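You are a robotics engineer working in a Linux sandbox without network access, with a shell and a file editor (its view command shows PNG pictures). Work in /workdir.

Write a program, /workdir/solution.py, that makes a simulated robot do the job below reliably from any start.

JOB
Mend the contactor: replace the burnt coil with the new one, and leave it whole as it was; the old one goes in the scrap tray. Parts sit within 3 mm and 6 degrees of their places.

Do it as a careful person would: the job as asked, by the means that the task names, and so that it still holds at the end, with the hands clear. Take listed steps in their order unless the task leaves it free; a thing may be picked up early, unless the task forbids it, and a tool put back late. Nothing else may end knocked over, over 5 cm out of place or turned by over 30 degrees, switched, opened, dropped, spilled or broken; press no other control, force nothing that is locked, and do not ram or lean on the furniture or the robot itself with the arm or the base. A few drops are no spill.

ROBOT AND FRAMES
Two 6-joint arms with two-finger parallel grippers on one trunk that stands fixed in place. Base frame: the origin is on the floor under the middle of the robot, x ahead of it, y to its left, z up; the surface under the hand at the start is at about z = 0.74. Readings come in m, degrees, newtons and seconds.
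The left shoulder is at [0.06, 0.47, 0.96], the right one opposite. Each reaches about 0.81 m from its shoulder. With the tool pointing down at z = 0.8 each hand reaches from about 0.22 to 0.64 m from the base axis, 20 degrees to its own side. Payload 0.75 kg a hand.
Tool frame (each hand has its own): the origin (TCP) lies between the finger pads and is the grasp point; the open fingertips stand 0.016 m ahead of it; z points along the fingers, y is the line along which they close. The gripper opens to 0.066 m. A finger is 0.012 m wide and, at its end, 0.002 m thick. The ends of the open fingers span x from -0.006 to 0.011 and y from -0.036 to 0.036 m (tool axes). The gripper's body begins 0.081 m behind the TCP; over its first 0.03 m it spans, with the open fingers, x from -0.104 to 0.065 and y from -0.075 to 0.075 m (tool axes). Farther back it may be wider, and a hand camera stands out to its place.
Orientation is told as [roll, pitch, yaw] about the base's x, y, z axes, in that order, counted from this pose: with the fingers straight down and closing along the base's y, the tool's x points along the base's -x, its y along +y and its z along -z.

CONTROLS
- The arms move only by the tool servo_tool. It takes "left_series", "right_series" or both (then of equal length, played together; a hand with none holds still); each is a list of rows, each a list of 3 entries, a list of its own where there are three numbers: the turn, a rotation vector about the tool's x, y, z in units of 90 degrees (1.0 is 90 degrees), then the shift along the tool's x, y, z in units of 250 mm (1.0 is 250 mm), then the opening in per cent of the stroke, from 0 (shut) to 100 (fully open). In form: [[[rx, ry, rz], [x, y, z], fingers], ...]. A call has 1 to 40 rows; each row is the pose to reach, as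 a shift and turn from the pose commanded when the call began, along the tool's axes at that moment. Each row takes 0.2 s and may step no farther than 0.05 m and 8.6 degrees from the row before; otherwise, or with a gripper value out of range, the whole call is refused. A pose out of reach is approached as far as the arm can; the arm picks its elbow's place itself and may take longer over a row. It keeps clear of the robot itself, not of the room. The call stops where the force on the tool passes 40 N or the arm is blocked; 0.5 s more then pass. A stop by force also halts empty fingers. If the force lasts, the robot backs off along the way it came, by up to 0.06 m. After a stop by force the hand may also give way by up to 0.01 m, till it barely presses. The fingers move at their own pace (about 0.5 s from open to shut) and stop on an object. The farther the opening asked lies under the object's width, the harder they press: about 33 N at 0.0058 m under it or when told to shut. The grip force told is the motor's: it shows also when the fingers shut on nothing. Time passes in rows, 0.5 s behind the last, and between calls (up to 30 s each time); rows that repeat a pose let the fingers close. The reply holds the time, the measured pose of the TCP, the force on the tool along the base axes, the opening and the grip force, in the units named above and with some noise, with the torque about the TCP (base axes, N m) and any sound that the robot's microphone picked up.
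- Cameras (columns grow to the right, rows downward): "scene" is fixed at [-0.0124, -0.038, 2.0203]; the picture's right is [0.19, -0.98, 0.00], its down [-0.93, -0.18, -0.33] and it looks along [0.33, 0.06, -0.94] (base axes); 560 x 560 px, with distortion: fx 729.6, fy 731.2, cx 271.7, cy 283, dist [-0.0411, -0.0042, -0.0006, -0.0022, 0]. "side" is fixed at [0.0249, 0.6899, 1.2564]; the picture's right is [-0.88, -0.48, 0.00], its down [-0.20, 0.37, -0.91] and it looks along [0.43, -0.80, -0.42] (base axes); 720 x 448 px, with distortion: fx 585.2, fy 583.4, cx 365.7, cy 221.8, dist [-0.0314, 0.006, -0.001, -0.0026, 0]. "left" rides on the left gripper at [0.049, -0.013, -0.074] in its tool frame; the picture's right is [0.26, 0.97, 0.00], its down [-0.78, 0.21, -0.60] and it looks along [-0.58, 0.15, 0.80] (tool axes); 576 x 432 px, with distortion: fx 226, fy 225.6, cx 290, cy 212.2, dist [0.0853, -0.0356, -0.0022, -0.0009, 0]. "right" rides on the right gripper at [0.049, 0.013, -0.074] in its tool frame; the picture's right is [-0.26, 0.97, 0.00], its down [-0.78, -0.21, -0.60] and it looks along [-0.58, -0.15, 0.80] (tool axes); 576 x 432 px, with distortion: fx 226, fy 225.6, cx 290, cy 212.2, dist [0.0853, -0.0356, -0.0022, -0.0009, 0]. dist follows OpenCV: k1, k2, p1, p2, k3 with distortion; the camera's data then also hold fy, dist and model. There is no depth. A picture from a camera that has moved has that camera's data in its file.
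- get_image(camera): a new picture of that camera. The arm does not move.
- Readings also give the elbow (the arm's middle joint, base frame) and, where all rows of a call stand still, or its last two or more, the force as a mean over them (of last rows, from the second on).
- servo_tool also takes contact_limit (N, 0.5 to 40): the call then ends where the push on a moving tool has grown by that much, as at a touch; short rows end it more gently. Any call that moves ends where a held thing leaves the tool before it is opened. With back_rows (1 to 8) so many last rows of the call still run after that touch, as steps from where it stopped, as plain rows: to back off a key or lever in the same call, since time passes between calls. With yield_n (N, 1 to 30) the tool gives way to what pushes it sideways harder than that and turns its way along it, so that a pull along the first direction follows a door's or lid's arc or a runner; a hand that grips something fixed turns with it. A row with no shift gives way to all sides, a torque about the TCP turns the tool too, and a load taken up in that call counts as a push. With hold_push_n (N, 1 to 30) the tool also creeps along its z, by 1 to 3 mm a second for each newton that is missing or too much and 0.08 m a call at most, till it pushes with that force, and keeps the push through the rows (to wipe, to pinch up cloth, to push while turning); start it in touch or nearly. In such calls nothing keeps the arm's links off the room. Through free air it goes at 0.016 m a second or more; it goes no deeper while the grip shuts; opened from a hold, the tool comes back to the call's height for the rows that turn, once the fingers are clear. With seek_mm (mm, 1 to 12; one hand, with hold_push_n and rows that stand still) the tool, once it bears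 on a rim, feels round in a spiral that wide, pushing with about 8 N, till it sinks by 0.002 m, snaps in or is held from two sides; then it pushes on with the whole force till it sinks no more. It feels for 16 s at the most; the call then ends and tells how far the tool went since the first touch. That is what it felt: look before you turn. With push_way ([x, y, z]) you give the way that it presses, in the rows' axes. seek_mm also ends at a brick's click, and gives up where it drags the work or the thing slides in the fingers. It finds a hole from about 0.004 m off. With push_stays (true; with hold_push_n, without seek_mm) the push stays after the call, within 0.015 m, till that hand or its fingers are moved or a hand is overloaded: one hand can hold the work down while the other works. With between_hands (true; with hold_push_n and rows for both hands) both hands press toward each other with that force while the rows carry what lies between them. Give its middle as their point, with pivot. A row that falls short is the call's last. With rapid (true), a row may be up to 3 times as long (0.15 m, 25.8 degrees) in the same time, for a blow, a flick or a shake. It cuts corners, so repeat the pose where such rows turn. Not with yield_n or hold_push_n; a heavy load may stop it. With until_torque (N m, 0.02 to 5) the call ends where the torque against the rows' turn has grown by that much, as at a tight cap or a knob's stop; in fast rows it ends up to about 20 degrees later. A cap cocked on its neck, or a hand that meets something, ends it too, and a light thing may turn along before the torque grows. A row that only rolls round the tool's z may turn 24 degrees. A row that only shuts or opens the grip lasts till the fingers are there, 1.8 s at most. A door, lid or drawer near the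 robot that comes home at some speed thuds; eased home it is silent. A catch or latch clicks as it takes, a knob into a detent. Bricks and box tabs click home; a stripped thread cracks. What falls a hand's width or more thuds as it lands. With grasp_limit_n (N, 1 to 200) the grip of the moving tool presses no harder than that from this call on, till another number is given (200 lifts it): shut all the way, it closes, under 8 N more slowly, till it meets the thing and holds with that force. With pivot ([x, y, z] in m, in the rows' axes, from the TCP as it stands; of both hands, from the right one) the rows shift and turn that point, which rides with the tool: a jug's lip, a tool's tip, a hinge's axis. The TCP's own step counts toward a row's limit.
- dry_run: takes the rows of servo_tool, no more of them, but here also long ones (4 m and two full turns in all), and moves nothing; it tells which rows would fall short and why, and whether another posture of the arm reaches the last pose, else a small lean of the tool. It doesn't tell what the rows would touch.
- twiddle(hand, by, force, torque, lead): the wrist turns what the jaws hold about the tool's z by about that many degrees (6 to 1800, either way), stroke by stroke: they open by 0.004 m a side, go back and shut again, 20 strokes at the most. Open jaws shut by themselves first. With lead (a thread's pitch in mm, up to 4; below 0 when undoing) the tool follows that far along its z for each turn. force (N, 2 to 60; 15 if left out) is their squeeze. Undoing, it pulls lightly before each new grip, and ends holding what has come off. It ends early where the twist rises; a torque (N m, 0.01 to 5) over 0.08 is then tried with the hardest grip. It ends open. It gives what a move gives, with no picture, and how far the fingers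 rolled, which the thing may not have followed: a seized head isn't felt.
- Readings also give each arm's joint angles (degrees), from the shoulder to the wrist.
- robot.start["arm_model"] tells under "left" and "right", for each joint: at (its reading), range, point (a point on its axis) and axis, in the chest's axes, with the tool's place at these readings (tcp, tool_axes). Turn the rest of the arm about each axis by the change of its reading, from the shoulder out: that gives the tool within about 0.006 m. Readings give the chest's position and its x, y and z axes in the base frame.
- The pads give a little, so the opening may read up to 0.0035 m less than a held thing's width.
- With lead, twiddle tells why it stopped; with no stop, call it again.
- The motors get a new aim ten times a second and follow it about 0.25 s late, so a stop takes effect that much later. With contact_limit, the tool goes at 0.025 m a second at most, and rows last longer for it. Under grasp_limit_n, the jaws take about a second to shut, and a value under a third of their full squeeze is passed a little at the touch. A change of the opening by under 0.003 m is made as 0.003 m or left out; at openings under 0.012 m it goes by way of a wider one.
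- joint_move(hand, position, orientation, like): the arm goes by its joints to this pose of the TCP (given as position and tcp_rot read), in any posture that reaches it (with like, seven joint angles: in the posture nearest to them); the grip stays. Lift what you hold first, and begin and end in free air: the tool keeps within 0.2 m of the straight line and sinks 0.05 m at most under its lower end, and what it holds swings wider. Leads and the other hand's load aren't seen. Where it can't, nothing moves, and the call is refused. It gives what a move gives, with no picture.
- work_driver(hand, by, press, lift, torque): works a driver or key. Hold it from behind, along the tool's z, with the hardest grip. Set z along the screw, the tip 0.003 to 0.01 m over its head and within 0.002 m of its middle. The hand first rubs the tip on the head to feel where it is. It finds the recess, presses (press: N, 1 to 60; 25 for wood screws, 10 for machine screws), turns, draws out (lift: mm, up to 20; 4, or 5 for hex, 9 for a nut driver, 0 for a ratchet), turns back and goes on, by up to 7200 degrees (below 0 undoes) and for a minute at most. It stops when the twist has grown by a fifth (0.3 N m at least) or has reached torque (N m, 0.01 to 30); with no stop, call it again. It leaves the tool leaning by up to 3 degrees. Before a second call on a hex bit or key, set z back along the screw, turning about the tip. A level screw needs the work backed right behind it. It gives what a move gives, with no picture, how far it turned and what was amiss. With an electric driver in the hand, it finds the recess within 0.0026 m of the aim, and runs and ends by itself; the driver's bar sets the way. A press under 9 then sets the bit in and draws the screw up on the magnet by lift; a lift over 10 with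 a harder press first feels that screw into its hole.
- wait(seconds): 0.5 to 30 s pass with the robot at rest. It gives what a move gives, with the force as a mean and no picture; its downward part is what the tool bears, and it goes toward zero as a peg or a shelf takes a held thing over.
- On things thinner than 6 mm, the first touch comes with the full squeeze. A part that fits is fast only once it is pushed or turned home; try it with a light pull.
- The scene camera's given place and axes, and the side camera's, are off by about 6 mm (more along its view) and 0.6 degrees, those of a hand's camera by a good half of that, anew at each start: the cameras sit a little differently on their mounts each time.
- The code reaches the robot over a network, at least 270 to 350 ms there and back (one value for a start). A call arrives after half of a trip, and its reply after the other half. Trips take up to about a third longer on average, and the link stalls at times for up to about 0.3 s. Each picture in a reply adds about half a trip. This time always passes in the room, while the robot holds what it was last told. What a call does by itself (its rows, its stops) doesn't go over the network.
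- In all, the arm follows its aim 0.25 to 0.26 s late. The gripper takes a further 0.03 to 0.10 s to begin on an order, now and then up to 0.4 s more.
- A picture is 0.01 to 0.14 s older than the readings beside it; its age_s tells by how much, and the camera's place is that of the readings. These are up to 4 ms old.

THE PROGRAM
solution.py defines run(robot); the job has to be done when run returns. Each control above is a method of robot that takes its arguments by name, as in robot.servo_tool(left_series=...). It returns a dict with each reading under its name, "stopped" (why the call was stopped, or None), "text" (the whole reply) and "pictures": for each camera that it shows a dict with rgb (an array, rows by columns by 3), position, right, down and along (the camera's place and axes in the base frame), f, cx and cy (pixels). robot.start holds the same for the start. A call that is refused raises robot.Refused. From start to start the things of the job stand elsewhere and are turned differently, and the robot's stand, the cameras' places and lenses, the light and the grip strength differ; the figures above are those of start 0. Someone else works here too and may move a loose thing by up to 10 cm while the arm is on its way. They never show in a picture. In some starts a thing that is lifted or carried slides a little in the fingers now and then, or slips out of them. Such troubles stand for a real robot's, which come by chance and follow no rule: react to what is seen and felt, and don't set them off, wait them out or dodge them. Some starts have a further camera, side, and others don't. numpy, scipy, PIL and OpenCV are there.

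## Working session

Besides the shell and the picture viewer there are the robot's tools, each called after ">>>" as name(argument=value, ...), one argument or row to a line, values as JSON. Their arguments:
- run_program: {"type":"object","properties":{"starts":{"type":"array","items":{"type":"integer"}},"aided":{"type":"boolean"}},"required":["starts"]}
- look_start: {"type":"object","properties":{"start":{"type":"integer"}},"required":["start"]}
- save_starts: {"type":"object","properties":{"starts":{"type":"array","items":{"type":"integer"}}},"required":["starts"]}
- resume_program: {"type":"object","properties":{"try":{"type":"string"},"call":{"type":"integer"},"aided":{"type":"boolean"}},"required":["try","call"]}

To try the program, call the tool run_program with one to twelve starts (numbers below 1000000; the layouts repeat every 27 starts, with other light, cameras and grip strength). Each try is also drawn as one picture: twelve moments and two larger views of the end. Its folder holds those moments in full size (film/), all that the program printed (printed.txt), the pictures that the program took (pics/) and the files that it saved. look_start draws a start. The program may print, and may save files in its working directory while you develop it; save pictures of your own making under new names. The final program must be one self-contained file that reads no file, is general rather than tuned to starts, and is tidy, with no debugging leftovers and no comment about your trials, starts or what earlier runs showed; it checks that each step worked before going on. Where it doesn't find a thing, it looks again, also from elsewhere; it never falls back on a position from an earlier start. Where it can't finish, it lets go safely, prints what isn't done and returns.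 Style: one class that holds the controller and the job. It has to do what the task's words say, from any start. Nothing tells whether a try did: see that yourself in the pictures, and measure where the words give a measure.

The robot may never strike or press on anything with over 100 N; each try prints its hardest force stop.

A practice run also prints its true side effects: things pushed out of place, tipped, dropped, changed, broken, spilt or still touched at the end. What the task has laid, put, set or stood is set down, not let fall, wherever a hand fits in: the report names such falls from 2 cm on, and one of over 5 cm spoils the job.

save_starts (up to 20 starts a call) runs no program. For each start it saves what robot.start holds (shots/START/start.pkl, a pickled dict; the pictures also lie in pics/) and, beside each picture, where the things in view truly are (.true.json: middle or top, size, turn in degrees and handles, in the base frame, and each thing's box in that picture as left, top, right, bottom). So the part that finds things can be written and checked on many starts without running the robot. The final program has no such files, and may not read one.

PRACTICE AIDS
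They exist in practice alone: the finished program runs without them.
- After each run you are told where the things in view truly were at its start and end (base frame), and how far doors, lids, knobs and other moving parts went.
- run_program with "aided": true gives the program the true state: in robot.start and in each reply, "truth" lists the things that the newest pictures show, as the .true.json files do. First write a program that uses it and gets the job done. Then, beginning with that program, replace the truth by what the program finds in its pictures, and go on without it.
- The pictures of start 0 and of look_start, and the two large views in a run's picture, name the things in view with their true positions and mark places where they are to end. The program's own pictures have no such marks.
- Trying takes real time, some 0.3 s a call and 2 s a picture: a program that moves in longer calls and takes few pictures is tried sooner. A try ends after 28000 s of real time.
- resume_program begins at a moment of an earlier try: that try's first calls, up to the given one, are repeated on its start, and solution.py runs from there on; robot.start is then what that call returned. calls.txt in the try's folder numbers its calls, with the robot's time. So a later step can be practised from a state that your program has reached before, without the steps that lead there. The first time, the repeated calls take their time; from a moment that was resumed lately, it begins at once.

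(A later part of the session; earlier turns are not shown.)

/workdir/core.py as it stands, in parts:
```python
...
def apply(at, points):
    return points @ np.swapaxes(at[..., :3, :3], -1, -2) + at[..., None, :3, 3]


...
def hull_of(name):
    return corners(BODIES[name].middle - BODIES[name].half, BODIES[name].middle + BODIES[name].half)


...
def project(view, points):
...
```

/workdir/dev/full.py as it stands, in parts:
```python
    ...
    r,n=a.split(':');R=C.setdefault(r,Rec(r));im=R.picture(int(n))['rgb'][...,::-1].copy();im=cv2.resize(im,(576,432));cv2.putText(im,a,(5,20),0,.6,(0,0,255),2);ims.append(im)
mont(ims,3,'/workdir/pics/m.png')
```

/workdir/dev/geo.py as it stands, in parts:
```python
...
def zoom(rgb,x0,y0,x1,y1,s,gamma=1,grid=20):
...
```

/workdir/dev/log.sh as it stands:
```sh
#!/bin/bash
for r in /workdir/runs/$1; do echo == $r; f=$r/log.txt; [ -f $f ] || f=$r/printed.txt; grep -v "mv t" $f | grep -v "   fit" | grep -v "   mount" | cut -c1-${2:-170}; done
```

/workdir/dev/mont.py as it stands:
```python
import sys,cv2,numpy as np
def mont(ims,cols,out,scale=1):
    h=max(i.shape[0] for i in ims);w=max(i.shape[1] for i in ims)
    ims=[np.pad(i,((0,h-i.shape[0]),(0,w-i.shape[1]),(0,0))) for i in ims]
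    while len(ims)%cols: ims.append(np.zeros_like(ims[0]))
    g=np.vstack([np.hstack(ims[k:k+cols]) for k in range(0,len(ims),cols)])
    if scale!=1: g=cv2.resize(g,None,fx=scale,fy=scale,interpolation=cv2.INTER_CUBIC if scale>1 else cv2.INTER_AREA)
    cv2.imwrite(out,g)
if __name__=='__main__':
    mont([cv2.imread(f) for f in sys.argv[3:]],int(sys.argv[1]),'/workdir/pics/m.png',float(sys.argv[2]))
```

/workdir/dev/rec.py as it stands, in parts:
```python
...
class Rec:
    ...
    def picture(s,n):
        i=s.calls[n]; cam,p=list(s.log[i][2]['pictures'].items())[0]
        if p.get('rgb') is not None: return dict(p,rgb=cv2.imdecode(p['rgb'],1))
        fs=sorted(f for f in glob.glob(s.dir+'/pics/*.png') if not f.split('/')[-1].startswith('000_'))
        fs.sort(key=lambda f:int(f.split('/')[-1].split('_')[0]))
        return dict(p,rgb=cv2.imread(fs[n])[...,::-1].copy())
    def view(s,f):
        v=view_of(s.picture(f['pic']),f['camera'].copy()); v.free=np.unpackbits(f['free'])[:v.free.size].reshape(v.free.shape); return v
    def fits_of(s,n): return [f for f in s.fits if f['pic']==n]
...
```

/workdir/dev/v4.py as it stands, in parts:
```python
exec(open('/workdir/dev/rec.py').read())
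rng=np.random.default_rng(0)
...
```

>>> run_program(
  starts=[14,25,26,7,17,12],
)

```text
start 14: the program ran to its end; ended at 421 s after 257 calls; force stops 0; side effects: none; picture: runs/017_start14/film.png
truly, at the start (base frame, m): new coil middle [0.324, -0.018, 0.755], turned 28.0 degrees; arc cover middle [0.45, 0.145, 0.809], turned -90.0 degrees; burnt coil middle [0.45, 0.145, 0.767], turned -90.0 degrees; scrap tray top [0.455, -0.07, 0.744], turned -90.0 degrees; scrap tray middle [0.455, -0.07, 0.755], turned -90.0 degrees; brown plug middle [0.335, -0.271, 0.746], turned -90.0 degrees; blue plug middle [0.375, -0.271, 0.746], turned -90.0 degrees; green plug middle [0.295, -0.283, 0.746], turned -90.0 degrees; black plug middle [0.415, -0.283, 0.746], turned -90.0 degrees; grey plug middle [0.255, -0.295, 0.746], turned -90.0 degrees; leaflet middle [0.684, 0.131, 0.873], turned -95.0 degrees
truly, at the end (base frame, m): new coil middle [0.45, 0.144, 0.767], turned -90.0 degrees; arc cover middle [0.45, 0.145, 0.809], turned -90.0 degrees; burnt coil middle [0.455, -0.068, 0.759], turned 135.0 degrees; scrap tray top [0.455, -0.07, 0.744], turned -90.0 degrees; green plug middle [0.295, -0.283, 0.746], turned -90.0 degrees; grey plug middle [0.255, -0.295, 0.746], turned -90.0 degrees; brown plug middle [0.335, -0.271, 0.746], turned -90.0 degrees; blue plug middle [0.375, -0.271, 0.746], turned -90.0 degrees; black plug middle [0.415, -0.283, 0.746], turned -90.0 degrees
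  t=412 call 253 HEARD snap STOP None F=[0.9, -2.4, 24.7] w=0.0
END t 420.6 calls 257 pics 49 cpu 69

start 25: the program ran to its end; ended at 448 s after 264 calls; force stops 0; side effects: none; picture: runs/017_start25/film.png
truly, at the start (base frame, m): new coil middle [0.528, -0.039, 0.755], turned 29.0 degrees; arc cover middle [0.5, 0.145, 0.809], turned -90.0 degrees; burnt coil middle [0.5, 0.145, 0.767], turned -90.0 degrees; scrap tray top [0.356, -0.087, 0.744], turned -142.0 degrees; scrap tray middle [0.356, -0.087, 0.755], turned -142.0 degrees; brown plug middle [0.385, -0.271, 0.746], turned -90.0 degrees; green plug middle [0.345, -0.283, 0.746], turned -90.0 degrees; blue plug middle [0.425, -0.271, 0.746], turned -90.0 degrees; grey plug middle [0.305, -0.295, 0.746], turned -90.0 degrees; black plug middle [0.465, -0.283, 0.746], turned -90.0 degrees; leaflet middle [0.708, 0.123, 0.873], turned -99.0 degrees
truly, at the end (base frame, m): new coil middle [0.501, 0.145, 0.767], turned -90.0 degrees; arc cover middle [0.5, 0.145, 0.809], turned -90.0 degrees; burnt coil middle [0.352, -0.067, 0.759], turned -90.0 degrees; scrap tray top [0.353, -0.084, 0.744], turned -142.0 degrees; grey plug middle [0.305, -0.295, 0.746], turned -90.0 degrees; green plug middle [0.345, -0.283, 0.746], turned -90.0 degrees; brown plug middle [0.385, -0.271, 0.746], turned -90.0 degrees; blue plug middle [0.425, -0.271, 0.746], turned -90.0 degrees; black plug middle [0.465, -0.283, 0.746], turned -90.0 degrees; scrap tray middle [0.353, -0.084, 0.755], turned -142.0 degrees
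Trouble: the tray is not where it was expected.
  t=439 call 260 HEARD snap STOP None F=[-0.1, 1.0, 20.0] w=0.0
END t 447.9 calls 264 pics 51 cpu 86

start 26: the program ran to its end; ended at 557 s after 303 calls; force stops 0; side effects: none; picture: runs/017_start26/film.png
truly, at the start (base frame, m): new coil middle [0.316, -0.001, 0.755], turned -69.0 degrees; arc cover middle [0.45, 0.095, 0.809], turned -90.0 degrees; burnt coil middle [0.45, 0.095, 0.767], turned -90.0 degrees; scrap tray top [0.455, -0.12, 0.744], turned -90.0 degrees; scrap tray middle [0.455, -0.12, 0.755], turned -90.0 degrees; brown plug middle [0.335, -0.321, 0.746], turned -90.0 degrees; blue plug middle [0.375, -0.321, 0.746], turned -90.0 degrees; green plug middle [0.295, -0.333, 0.746], turned -90.0 degrees; black plug middle [0.415, -0.333, 0.746], turned -90.0 degrees; grey plug middle [0.255, -0.345, 0.746], turned -90.0 degrees; leaflet middle [0.689, 0.028, 0.873], turned -90.0 degrees
truly, at the end (base frame, m): new coil middle [0.451, 0.095, 0.767], turned -90.0 degrees; arc cover middle [0.45, 0.095, 0.809], turned -90.0 degrees; burnt coil middle [0.456, -0.119, 0.759], turned -45.0 degrees; scrap tray top [0.455, -0.12, 0.744], turned -90.0 degrees; green plug middle [0.295, -0.333, 0.746], turned -90.0 degrees; brown plug middle [0.335, -0.321, 0.746], turned -90.0 degrees; grey plug middle [0.255, -0.345, 0.746], turned -90.0 degrees; blue plug middle [0.375, -0.321, 0.746], turned -90.0 degrees; black plug middle [0.415, -0.333, 0.746], turned -90.0 degrees; scrap tray middle [0.455, -0.12, 0.755], turned -90.0 degrees; wiring chart middle [0.749, -0.42, 0.873], turned -90.0 degrees
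Trouble: the cover left the fingers.
  t=548 call 299 HEARD snap STOP None F=[4.4, -3.1, 21.3] w=0.0
END t 557.0 calls 303 pics 53 cpu 97

start 7: the program ran to its end; ended at 507 s after 303 calls; force stops 0; side effects: none; picture: runs/017_start7/film.png
truly, at the start (base frame, m): new coil middle [0.491, 0.188, 0.755], turned 89.0 degrees; arc cover middle [0.4, 0.145, 0.809], turned -90.0 degrees; burnt coil middle [0.4, 0.145, 0.767], turned -90.0 degrees; scrap tray top [0.405, -0.07, 0.744], turned -90.0 degrees; scrap tray middle [0.405, -0.07, 0.755], turned -90.0 degrees; blue plug middle [0.325, -0.271, 0.746], turned -90.0 degrees; brown plug middle [0.285, -0.271, 0.746], turned -90.0 degrees; black plug middle [0.365, -0.283, 0.746], turned -90.0 degrees; green plug middle [0.245, -0.283, 0.746], turned -90.0 degrees; grey plug middle [0.205, -0.295, 0.746], turned -90.0 degrees; leaflet middle [0.676, 0.122, 0.873], turned -103.0 degrees
truly, at the end (base frame, m): new coil middle [0.401, 0.145, 0.767], turned -90.0 degrees; arc cover middle [0.4, 0.145, 0.809], turned -90.0 degrees; burnt coil middle [0.405, -0.072, 0.759], turned -46.0 degrees; scrap tray top [0.405, -0.07, 0.744], turned -90.0 degrees; black plug middle [0.365, -0.283, 0.746], turned -90.0 degrees; blue plug middle [0.325, -0.271, 0.746], turned -90.0 degrees; brown plug middle [0.285, -0.271, 0.746], turned -90.0 degrees; green plug middle [0.245, -0.283, 0.746], turned -90.0 degrees; grey plug middle [0.205, -0.295, 0.746], turned -90.0 degrees; wiring chart middle [0.699, -0.37, 0.873], turned -90.0 degrees
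Trouble: the armature left the fingers.
  t=498 call 299 HEARD snap STOP None F=[-2.0, 2.6, 28.0] w=0.0
END t 506.9 calls 303 pics 57 cpu 94

start 17: the program ran to its end; ended at 376 s after 239 calls; force stops 1, the hardest at 40 N; side effects: none; picture: runs/017_start17/film.png
truly, at the start (base frame, m): new coil middle [0.333, 0.179, 0.755], turned -134.0 degrees; arc cover middle [0.45, 0.195, 0.809], turned -90.0 degrees; burnt coil middle [0.45, 0.195, 0.767], turned -90.0 degrees; scrap tray top [0.343, -0.031, 0.744], turned 131.0 degrees; scrap tray middle [0.343, -0.031, 0.755], turned 131.0 degrees; brown plug middle [0.335, -0.221, 0.746], turned -90.0 degrees; blue plug middle [0.375, -0.221, 0.746], turned -90.0 degrees; green plug middle [0.295, -0.233, 0.746], turned -90.0 degrees; black plug middle [0.415, -0.233, 0.746], turned -90.0 degrees; leaflet middle [0.65, 0.141, 0.873], turned -80.0 degrees; grey plug middle [0.255, -0.245, 0.746], turned -90.0 degrees
truly, at the end (base frame, m): new coil middle [0.45, 0.195, 0.767], turned -90.0 degrees; arc cover middle [0.45, 0.195, 0.809], turned -90.0 degrees; burnt coil middle [0.344, -0.031, 0.759], turned -64.0 degrees; scrap tray top [0.343, -0.031, 0.744], turned 131.0 degrees; grey plug middle [0.255, -0.245, 0.746], turned -90.0 degrees; green plug middle [0.295, -0.233, 0.746], turned -90.0 degrees; brown plug middle [0.335, -0.221, 0.746], turned -90.0 degrees; black plug middle [0.415, -0.233, 0.746], turned -90.0 degrees; blue plug middle [0.375, -0.221, 0.746], turned -90.0 degrees
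Trouble: stopped in row 4 (right hand): the force on the tool passed its limit at 40 N (th
Trouble: the burnt coil left the fingers.
  t=368 call 235 HEARD snap STOP None F=[-4.7, 5.6, 22.5] w=0.0
END t 376.0 calls 239 pics 45 cpu 73

start 12: the program ran to its end; ended at 427 s after 244 calls; force stops 0; side effects: none; picture: runs/017_start12/film.png
truly, at the start (base frame, m): new coil middle [0.332, -0.021, 0.755], turned 150.0 degrees; arc cover middle [0.45, 0.195, 0.809], turned -90.0 degrees; burnt coil middle [0.45, 0.195, 0.767], turned -90.0 degrees; scrap tray top [0.325, 0.156, 0.744], turned 11.0 degrees; scrap tray middle [0.325, 0.156, 0.755], turned 11.0 degrees; brown plug middle [0.335, -0.221, 0.746], turned -90.0 degrees; blue plug middle [0.375, -0.221, 0.746], turned -90.0 degrees; green plug middle [0.295, -0.233, 0.746], turned -90.0 degrees; black plug middle [0.415, -0.233, 0.746], turned -90.0 degrees; leaflet middle [0.632, 0.168, 0.873], turned -85.0 degrees; grey plug middle [0.255, -0.245, 0.746], turned -90.0 degrees
truly, at the end (base frame, m): new coil middle [0.45, 0.195, 0.767], turned -90.0 degrees; arc cover middle [0.45, 0.195, 0.809], turned -90.0 degrees; burnt coil middle [0.324, 0.155, 0.759], turned -50.0 degrees; scrap tray top [0.325, 0.156, 0.744], turned 11.0 degrees; grey plug middle [0.255, -0.245, 0.746], turned -90.0 degrees; green plug middle [0.295, -0.233, 0.746], turned -90.0 degrees; brown plug middle [0.335, -0.221, 0.746], turned -90.0 degrees; black plug middle [0.415, -0.233, 0.746], turned -90.0 degrees; blue plug middle [0.375, -0.221, 0.746], turned -90.0 degrees; scrap tray middle [0.325, 0.156, 0.755], turned 11.0 degrees; leaflet middle [0.632, 0.168, 0.873], turned -85.0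 degrees
Trouble: the carrier is not where it was expected.
  t=418 call 240 HEARD snap STOP None F=[-22.9, 16.6, 17.0] w=0.0
END t 427.2 calls 244 pics 48 cpu 79
```

```bash
cd /workdir && dev/log.sh 017_start25 190 | sed -n '/PLAN burnt/,/PLAN new/p'; grep "fit.*tray" runs/017_start25/log.txt | cut -c1-150; for s in 26 7 17; do dev/log.sh 017_start$s 230 | grep -B3 -A6 "left the fingers"; grep -B1 "left the fingers" runs/017_start$s/log.txt | head -1 | cut -c1-90; done
```

```text
t=113 call 69 p13 PLAN burnt coil->tray left via=tray up=[0. 0. 1.]>[0. 0. 1.] from [506.31 151.25 780.84] lean 30 span 0.498 roll 87 to [352.41 -81.83 772.84] lean 30 span 0.527 roll -19
  t=129 descend touch=False e=[-0.34 -0.35 -0.13] F=[-9.5, 4.9, 6.1]
  t=130 grip 47.6 F=[-15.8, 7.3, 4.3] skew=[ 1.88 -4.01 -1.48] off=[ 2.17 -0.7  -2.29]
Trouble: the tray is not where it was expected.
  t=151 descend touch=True e=[ 1.07 -1.   25.77] F=[-0.5, 1.5, 9.9]
  t=165 p18 SEARCH tray 0.78/300 [353.41 -84.24] up=[0. 0. 1.]; 0.32/326 [326.23 -74.16] up=[0. 0. 1.]; 0.15/334 [379.93 -25.32] up=[0. 0. 1.];
  t=171 p19 SEARCH tray 0.72/682 [356.64 -86.25] up=[0. 0. 1.]; 0.49/682 [356.22 -86.48] up=[0. 0. 1.]; 0.16/710 [339.93 -97.19] up=[0. 0. 1.];
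t=171 call 100 p20 PLAN new coil->seat right via=aside up=[0. 0. 1.]>[0. 0. 1.] from [526.31 -44.18 768.84] lean 30 span 0.535 roll 27 to [318.23  33.4  768.84] lean 30 span 0.469 roll -33
   fit p0 ['tray'] s=0.72 n=301 u=2.6 d=[-10.55 -15.71   0.02] r=[ 0.  -0.  -7.2]
   fit p0 ['tray'] s=0.16 n=306 u=1.1 d=[-3.35  0.77 -0.  ] r=[-0.   -0.    5.39]
   fit p0 ['tray'] s=0.23 n=308 u=1.2 d=[ 8.12 -6.89  0.  ] r=[ 0.    0.   -0.44]
   fit p15 ['tray'] s=0.40 n=483 u=2.2 d=[ 9.1  13.47 -2.53] r=[ 2.55 -0.33  1.29]
   fit p18 ['tray'] s=0.78 n=300 u=2.8 d=[-16.53  14.21   0.02] r=[-0.   -0.   -7.39]
   fit p18 ['tray'] s=0.32 n=326 u=3.3 d=[28.8  -5.39  0.01] r=[ 0.    0.   -0.42]
   fit p18 ['tray'] s=0.15 n=334 u=1.8 d=[14.47 -4.27  0.01] r=[0.   0.   2.76]
   fit p19 ['tray'] s=0.16 n=710 u=2.1 d=[29.51 -5.2   0.51] r=[-0.9  -2.91 -1.95]
   fit p19 ['tray'] s=0.49 n=682 u=2.3 d=[ 7.05 32.63 -4.59] r=[ 1.78 -1.81  0.41]
   fit p19 ['tray'] s=0.72 n=682 u=3.6 d=[-43.12   4.11  -3.58] r=[-1.71 -2.13 -1.95]
  t=34 descend touch=False e=[-0.18  0.8  -1.04] F=[-9.9, 8.9, 4.2]
  t=40 grip 55.0 F=[-0.4, -0.2, 5.2] skew=[ 1.93  1.42 -0.32] off=[-3.93 -1.62  0.41]
  t=43 call 17 HEARD pop STOP stopped in row 8 (left hand): the held thing left the tool; the commanded pose is now the measured one F=[1.1, -1.0, 0.2] w=0.0
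Trouble: the cover left the fingers.
  t=53 p3 SEARCH cover 0.61/188 [279.11 104.59] up=[0. 0. 1.]; 0.28/172 [264.73  63.59] up=[0. 0. 1.]; 0.20/247 [614.64 208.89] up=[0. 0. 1.];
  t=60 p4 SEARCH cover 0.87/373 [276.47 103.61] up=[ 0.  0. -1.]; 0.70/347 [278.29 102.79] up=[ 0.  0. -1.]; 0.56/214 [196.72  42.64] up=[1. 0. 0.]; 0.39/135 [ 430.52 -131.69] up=[1. 0. 0.];
t=60 call 25 p5 PLAN carrier->aside left via=aside up=[0. 0. 1.]>[0. 0. 1.] from [445.22  88.27 817.16] lean 10 span 0.521 roll 53 to [440.   260.66 764.16] lean 10 span 0.418 roll 79
  t=91 descend touch=False e=[-0.87  0.74 -1.42] F=[-13.7, 14.1, 3.8]
  t=94 grip 31.2 F=[-9.1, 8.8, 2.3] skew=[ 1.88  1.5  -0.46] off=[-3.75 -1.79 -0.06]
  t=105 descend touch=True e=[ 2.48 -0.14 21.86] F=[-4.9, 2.3, 14.5]
     mv t=43 travel n=12 z=97.5 e=[ 47.42 -24.59  53.6 ] want=[ -8.6  -16.69  40.7   -1.35
  t=224 descend touch=False e=[ 0.15 -0.17  0.07] F=[1.2, -3.0, 5.5]
  t=225 grip 19.4 F=[0.5, 0.3, 9.2] skew=[ 0.05 -1.77 -2.89] off=[ -5.48 -13.25   1.37]
  t=230 call 140 HEARD None STOP stopped in row 4 (left hand): the held thing left the tool; the commanded pose is now the measured one F=[0.0, 0.5, 0.1] w=0.0
Trouble: the armature left the fingers.
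  t=240 p26 SEARCH armature 0.62/96 [298.93 142.08] up=[0. 0. 1.]; 0.49/95 [300.81 138.68] up=[0. 0. 1.]; 0.47/83 [644.72 332.06] up=[0. 0. 1.];
  t=246 p27 SEARCH armature 0.62/184 [300.95 142.1 ] up=[1. 0. 0.]; 0.65/186 [303.27 141.95] up=[0. 0. 1.]; 0.51/193 [300.74 136.51] up=[1. 0. 0.]; 0.36/66 [381.   -68.55] up=[ 0. -1.  0.];
t=246 call 148 p28 PLAN armature->seat right via=aside up=[1. 0. 0.]>[ 0. -1.  0.] from [300.54 131.14 764.5 ] lean 45 span 0.520 roll -76 to [270.25  29.75 788.96] lean -45 span 0.507 roll 66
  t=281 descend touch=False e=[-0.3  -0.44 -1.48] F=[-2.7, -6.5, 7.3]
  t=282 grip 15.4 F=[-4.3, -10.6, 7.7] skew=[ 0.02 -0.01  0.  ] off=[-3.31 -9.2   2.41]
  t=296 descend touch=True e=[-0.27  1.27 21.36] F=[-7.5, -12.3, 11.1]
     mv t=230 travel n=9 z=73.7 e=[-111.32    4.88  -23.72] want=[ 11.14   5.62 -23.21  -0
  t=137 descend touch=False e=[-0.79 -0.22 -1.17] F=[-5.9, 4.1, 3.2]
  t=140 grip 47.6 F=[-5.9, 3.7, 4.0] skew=[-1.16  1.66  2.17] off=[-1.66  4.65  2.77]
  t=142 call 86 HEARD None STOP stopped in row 5 (left hand): the held thing left the tool; the commanded pose is now the measured one F=[-6.2, 3.2, -1.3] w=0.0
Trouble: the burnt coil left the fingers.
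  t=152 SEATED? burnt coil [-0.57 -0.3   0.01] [-0.  -0.   0.2]
t=152 call 92 p16 PLAN burnt coil->tray left via=tray up=[ 0. -0.  1.]>[0. 0. 1.] from [446.25 198.37 782.05] lean 15 span 0.445 roll 74 to [335.35 -29.57 774.03] lean 15 span 0.519 roll 4
  t=173 descend touch=False e=[-0.05 -0.62  0.02] F=[-12.9, 6.2, 4.3]
  t=174 grip 47.4 F=[-7.5, 4.4, 3.5] skew=[-1.16  1.59  2.33] off=[-1.2   4.74  3.37]
  t=187 descend touch=True e=[ 2.6  -1.76 23.98] F=[-5.1, 6.9, 11.1]
t=192 call 114 p20 PLAN new coil->seat left via=seat up=[0. 0. 1.]>[0. 0. 1.] from [326.24 179.33 770.  ] lean -0 span 0.394 roll 86 to [446.84 193.93 782.  ] lean -0 span 0.476 roll 55
     mv t=142 travel n=19 z=98.1 e=[108.94 228.76  45.27] want=[-30.46  11.32 -24.84  16.8
```

```bash
cd /workdir && dev/log.sh 017_start7 200 | sed -n '/t=246 call/,/PLAN carrier/p' | grep -v descend;  dev/log.sh 017_start26 200 | sed -n '/PLAN cover->seat/,$p' | grep -v descend; cat > dev/zoom.py <<'E'
# usage: zoom.py run name pic... : enlarged crops of a thing, without marks
exec(open('/workdir/dev/rec.py').read())
R=Rec(sys.argv[1]);ims=[]
for a in sys.argv[3:]:
    f=[f for f in R.fits_of(int(a)) if f['found'] and sys.argv[2] in f['found']['poses']];f=max(f,key=lambda f:f['found']['score']);v=R.view(f)
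    px=project(v,apply(f['found']['poses'][sys.argv[2]],hull_of(sys.argv[2])));lo,hi=px.min(0)-12,px.max(0)+12;h=int((hi-lo).max())
    im=cv2.resize(cv2.getRectSubPix(R.picture(int(a))['rgb'][...,::-1].copy(),(h,h),tuple(((lo+hi)/2).tolist())),(420,420),interpolation=cv2.INTER_CUBIC)
    cv2.putText(im,f"{a} {f['found']['score']:.2f}",(5,20),0,.6,(0,0,255),2);ims.append(im)
mont(ims,4,'/workdir/pics/m.png')
E
python3 dev/zoom.py 017_start7 armature 12 22 27 28 29 31 32 33 34 36 37 38
```

```text
t=246 call 148 p28 PLAN armature->seat right via=aside up=[1. 0. 0.]>[ 0. -1.  0.] from [300.54 131.14 764.5 ] lean 45 span 0.520 roll -76 to [270.25  29.75 788.96] lean -45 span 0.507 roll 66
  t=282 grip 15.4 F=[-4.3, -10.6, 7.7] skew=[ 0.02 -0.01  0.  ] off=[-3.31 -9.2   2.41]
t=302 call 172 p32 PLAN armature->seat left via=aside up=[ 0. -1. -0.]>[0. 0. 1.] from [267.04  48.4  792.5 ] lean 45 span 0.448 roll 127 to [280.   145.5  756.96] lean -45 span 0.519 roll 20
  t=336 grip 19.4 F=[2.1, -1.9, 4.2] skew=[ 0.92 -3.16 -2.26] off=[-6.63 -8.82 -4.  ]
  t=342 p34 grip moved [-1.51 -0.44  0.58] [-0.04  0.   -0.32]
t=352 call 199 p36 PLAN armature->seat left via=seat up=[-0.  0.  1.]>[0. 0. 1.] from [281.4  158.71 764.  ] lean -0 span 0.382 roll 36 to [396.3  132.74 810.1 ] lean -0 span 0.479 roll 45
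  t=367 grip 19.4 F=[-0.7, 1.8, 7.9] skew=[ 0.05 -1.79 -2.89] off=[ -5.48 -13.25   1.43]
  t=372 p39 grip moved [ 1.19 -0.66 -0.99] [-0.01  0.12 -0.03]
  t=386 p42 entered [-0.19 -0.25  8.17] [ 0.28  0.71 -0.19]
  t=389 sunk True [ 0.44 -0.64  1.27] [0.3  0.82 0.12]
  t=394 SEATED? armature [ 0.62 -0.48  0.03] [-0.   -0.    0.04]
t=394 call 230 p44 PLAN carrier->seat left via=seat up=[-0.  0.  1.]>[0. 0. 1.] from [280.56 276.12 764.  ] lean -0 span 0.293 roll 52 to [396.3  132.74 817.  ] lean -0 span 0.479 roll 45
t=371 call 209 p39 PLAN cover->seat left via=aside up=[ 0.  0. -1.]>[0. 1. 0.] from [274.23  97.39 771.66] lean -50 span 0.356 roll -29 to [300.   -85.34 783.4 ] lean 40 span 0.490 roll 82
  t=401 grip 55.2 F=[-1.4, 1.5, 5.3] skew=[-0.85  1.27 -1.06] off=[-5.78 -4.02  5.76]
t=423 call 237 p43 PLAN cover->seat right via=aside up=[-0.  1.  0.]>[0. 0. 1.] from [ 302.31 -114.68  821.66] lean -50 span 0.318 roll 37 to [300.    88.34 767.4 ] lean 40 span 0.494 roll -71
  t=457 grip 55.0 F=[-0.6, -1.7, 6.8] skew=[ 1.81 -0.12  0.03] off=[ -5.03 -13.67   6.4 ]
t=479 call 266 p47 PLAN cover->seat left via=seat up=[-0. -0.  1.]>[0. 0. 1.] from [300.97 101.87 770.15] lean 5 span 0.455 roll -150 to [445.15 108.68 822.15] lean 5 span 0.520 roll 51
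  t=506 grip 55.0 F=[-2.4, 4.7, 6.0] skew=[ 1.89  1.19 -0.32] off=[-3.93 -1.62  1.17]
  t=517 p50 grip moved [ 2.35 -0.38  2.82] [0.46 6.22 0.47]
  t=525 p51 entered [-0.37 -0.2   4.47] [-0.35 -0.14  0.02]
  t=531 sunk True [ 0.8  -0.32  1.81] [-0.18  0.11  0.06]
  t=536 SEATED? cover [0.33 0.01 0.74] [ 0.   -0.01  0.05]
  t=540 grip 0.0 F=[6.8, -6.4, -6.7] skew=[ 1.4   1.38 -0.39] off=[-4.36 -1.29  0.39]
  t=548 call 299 HEARD snap STOP None F=[4.4, -3.1, 21.3] w=0.0
END t 557.0 calls 303 pics 53 cpu 97Traceback (most recent call last):
  File "/workdir/dev/zoom.py", line 5, in <module>
    f=[f for f in R.fits_of(int(a)) if f['found'] and sys.argv[2] in f['found']['poses']];f=max(f,key=lambda f:f['found']['score']);v=R.view(f)
                                                                                            ~~~^^^^^^^^^^^^^^^^^^^^^^^^^^^^^^^^^^^^
ValueError: max() iterable argument is empty
```

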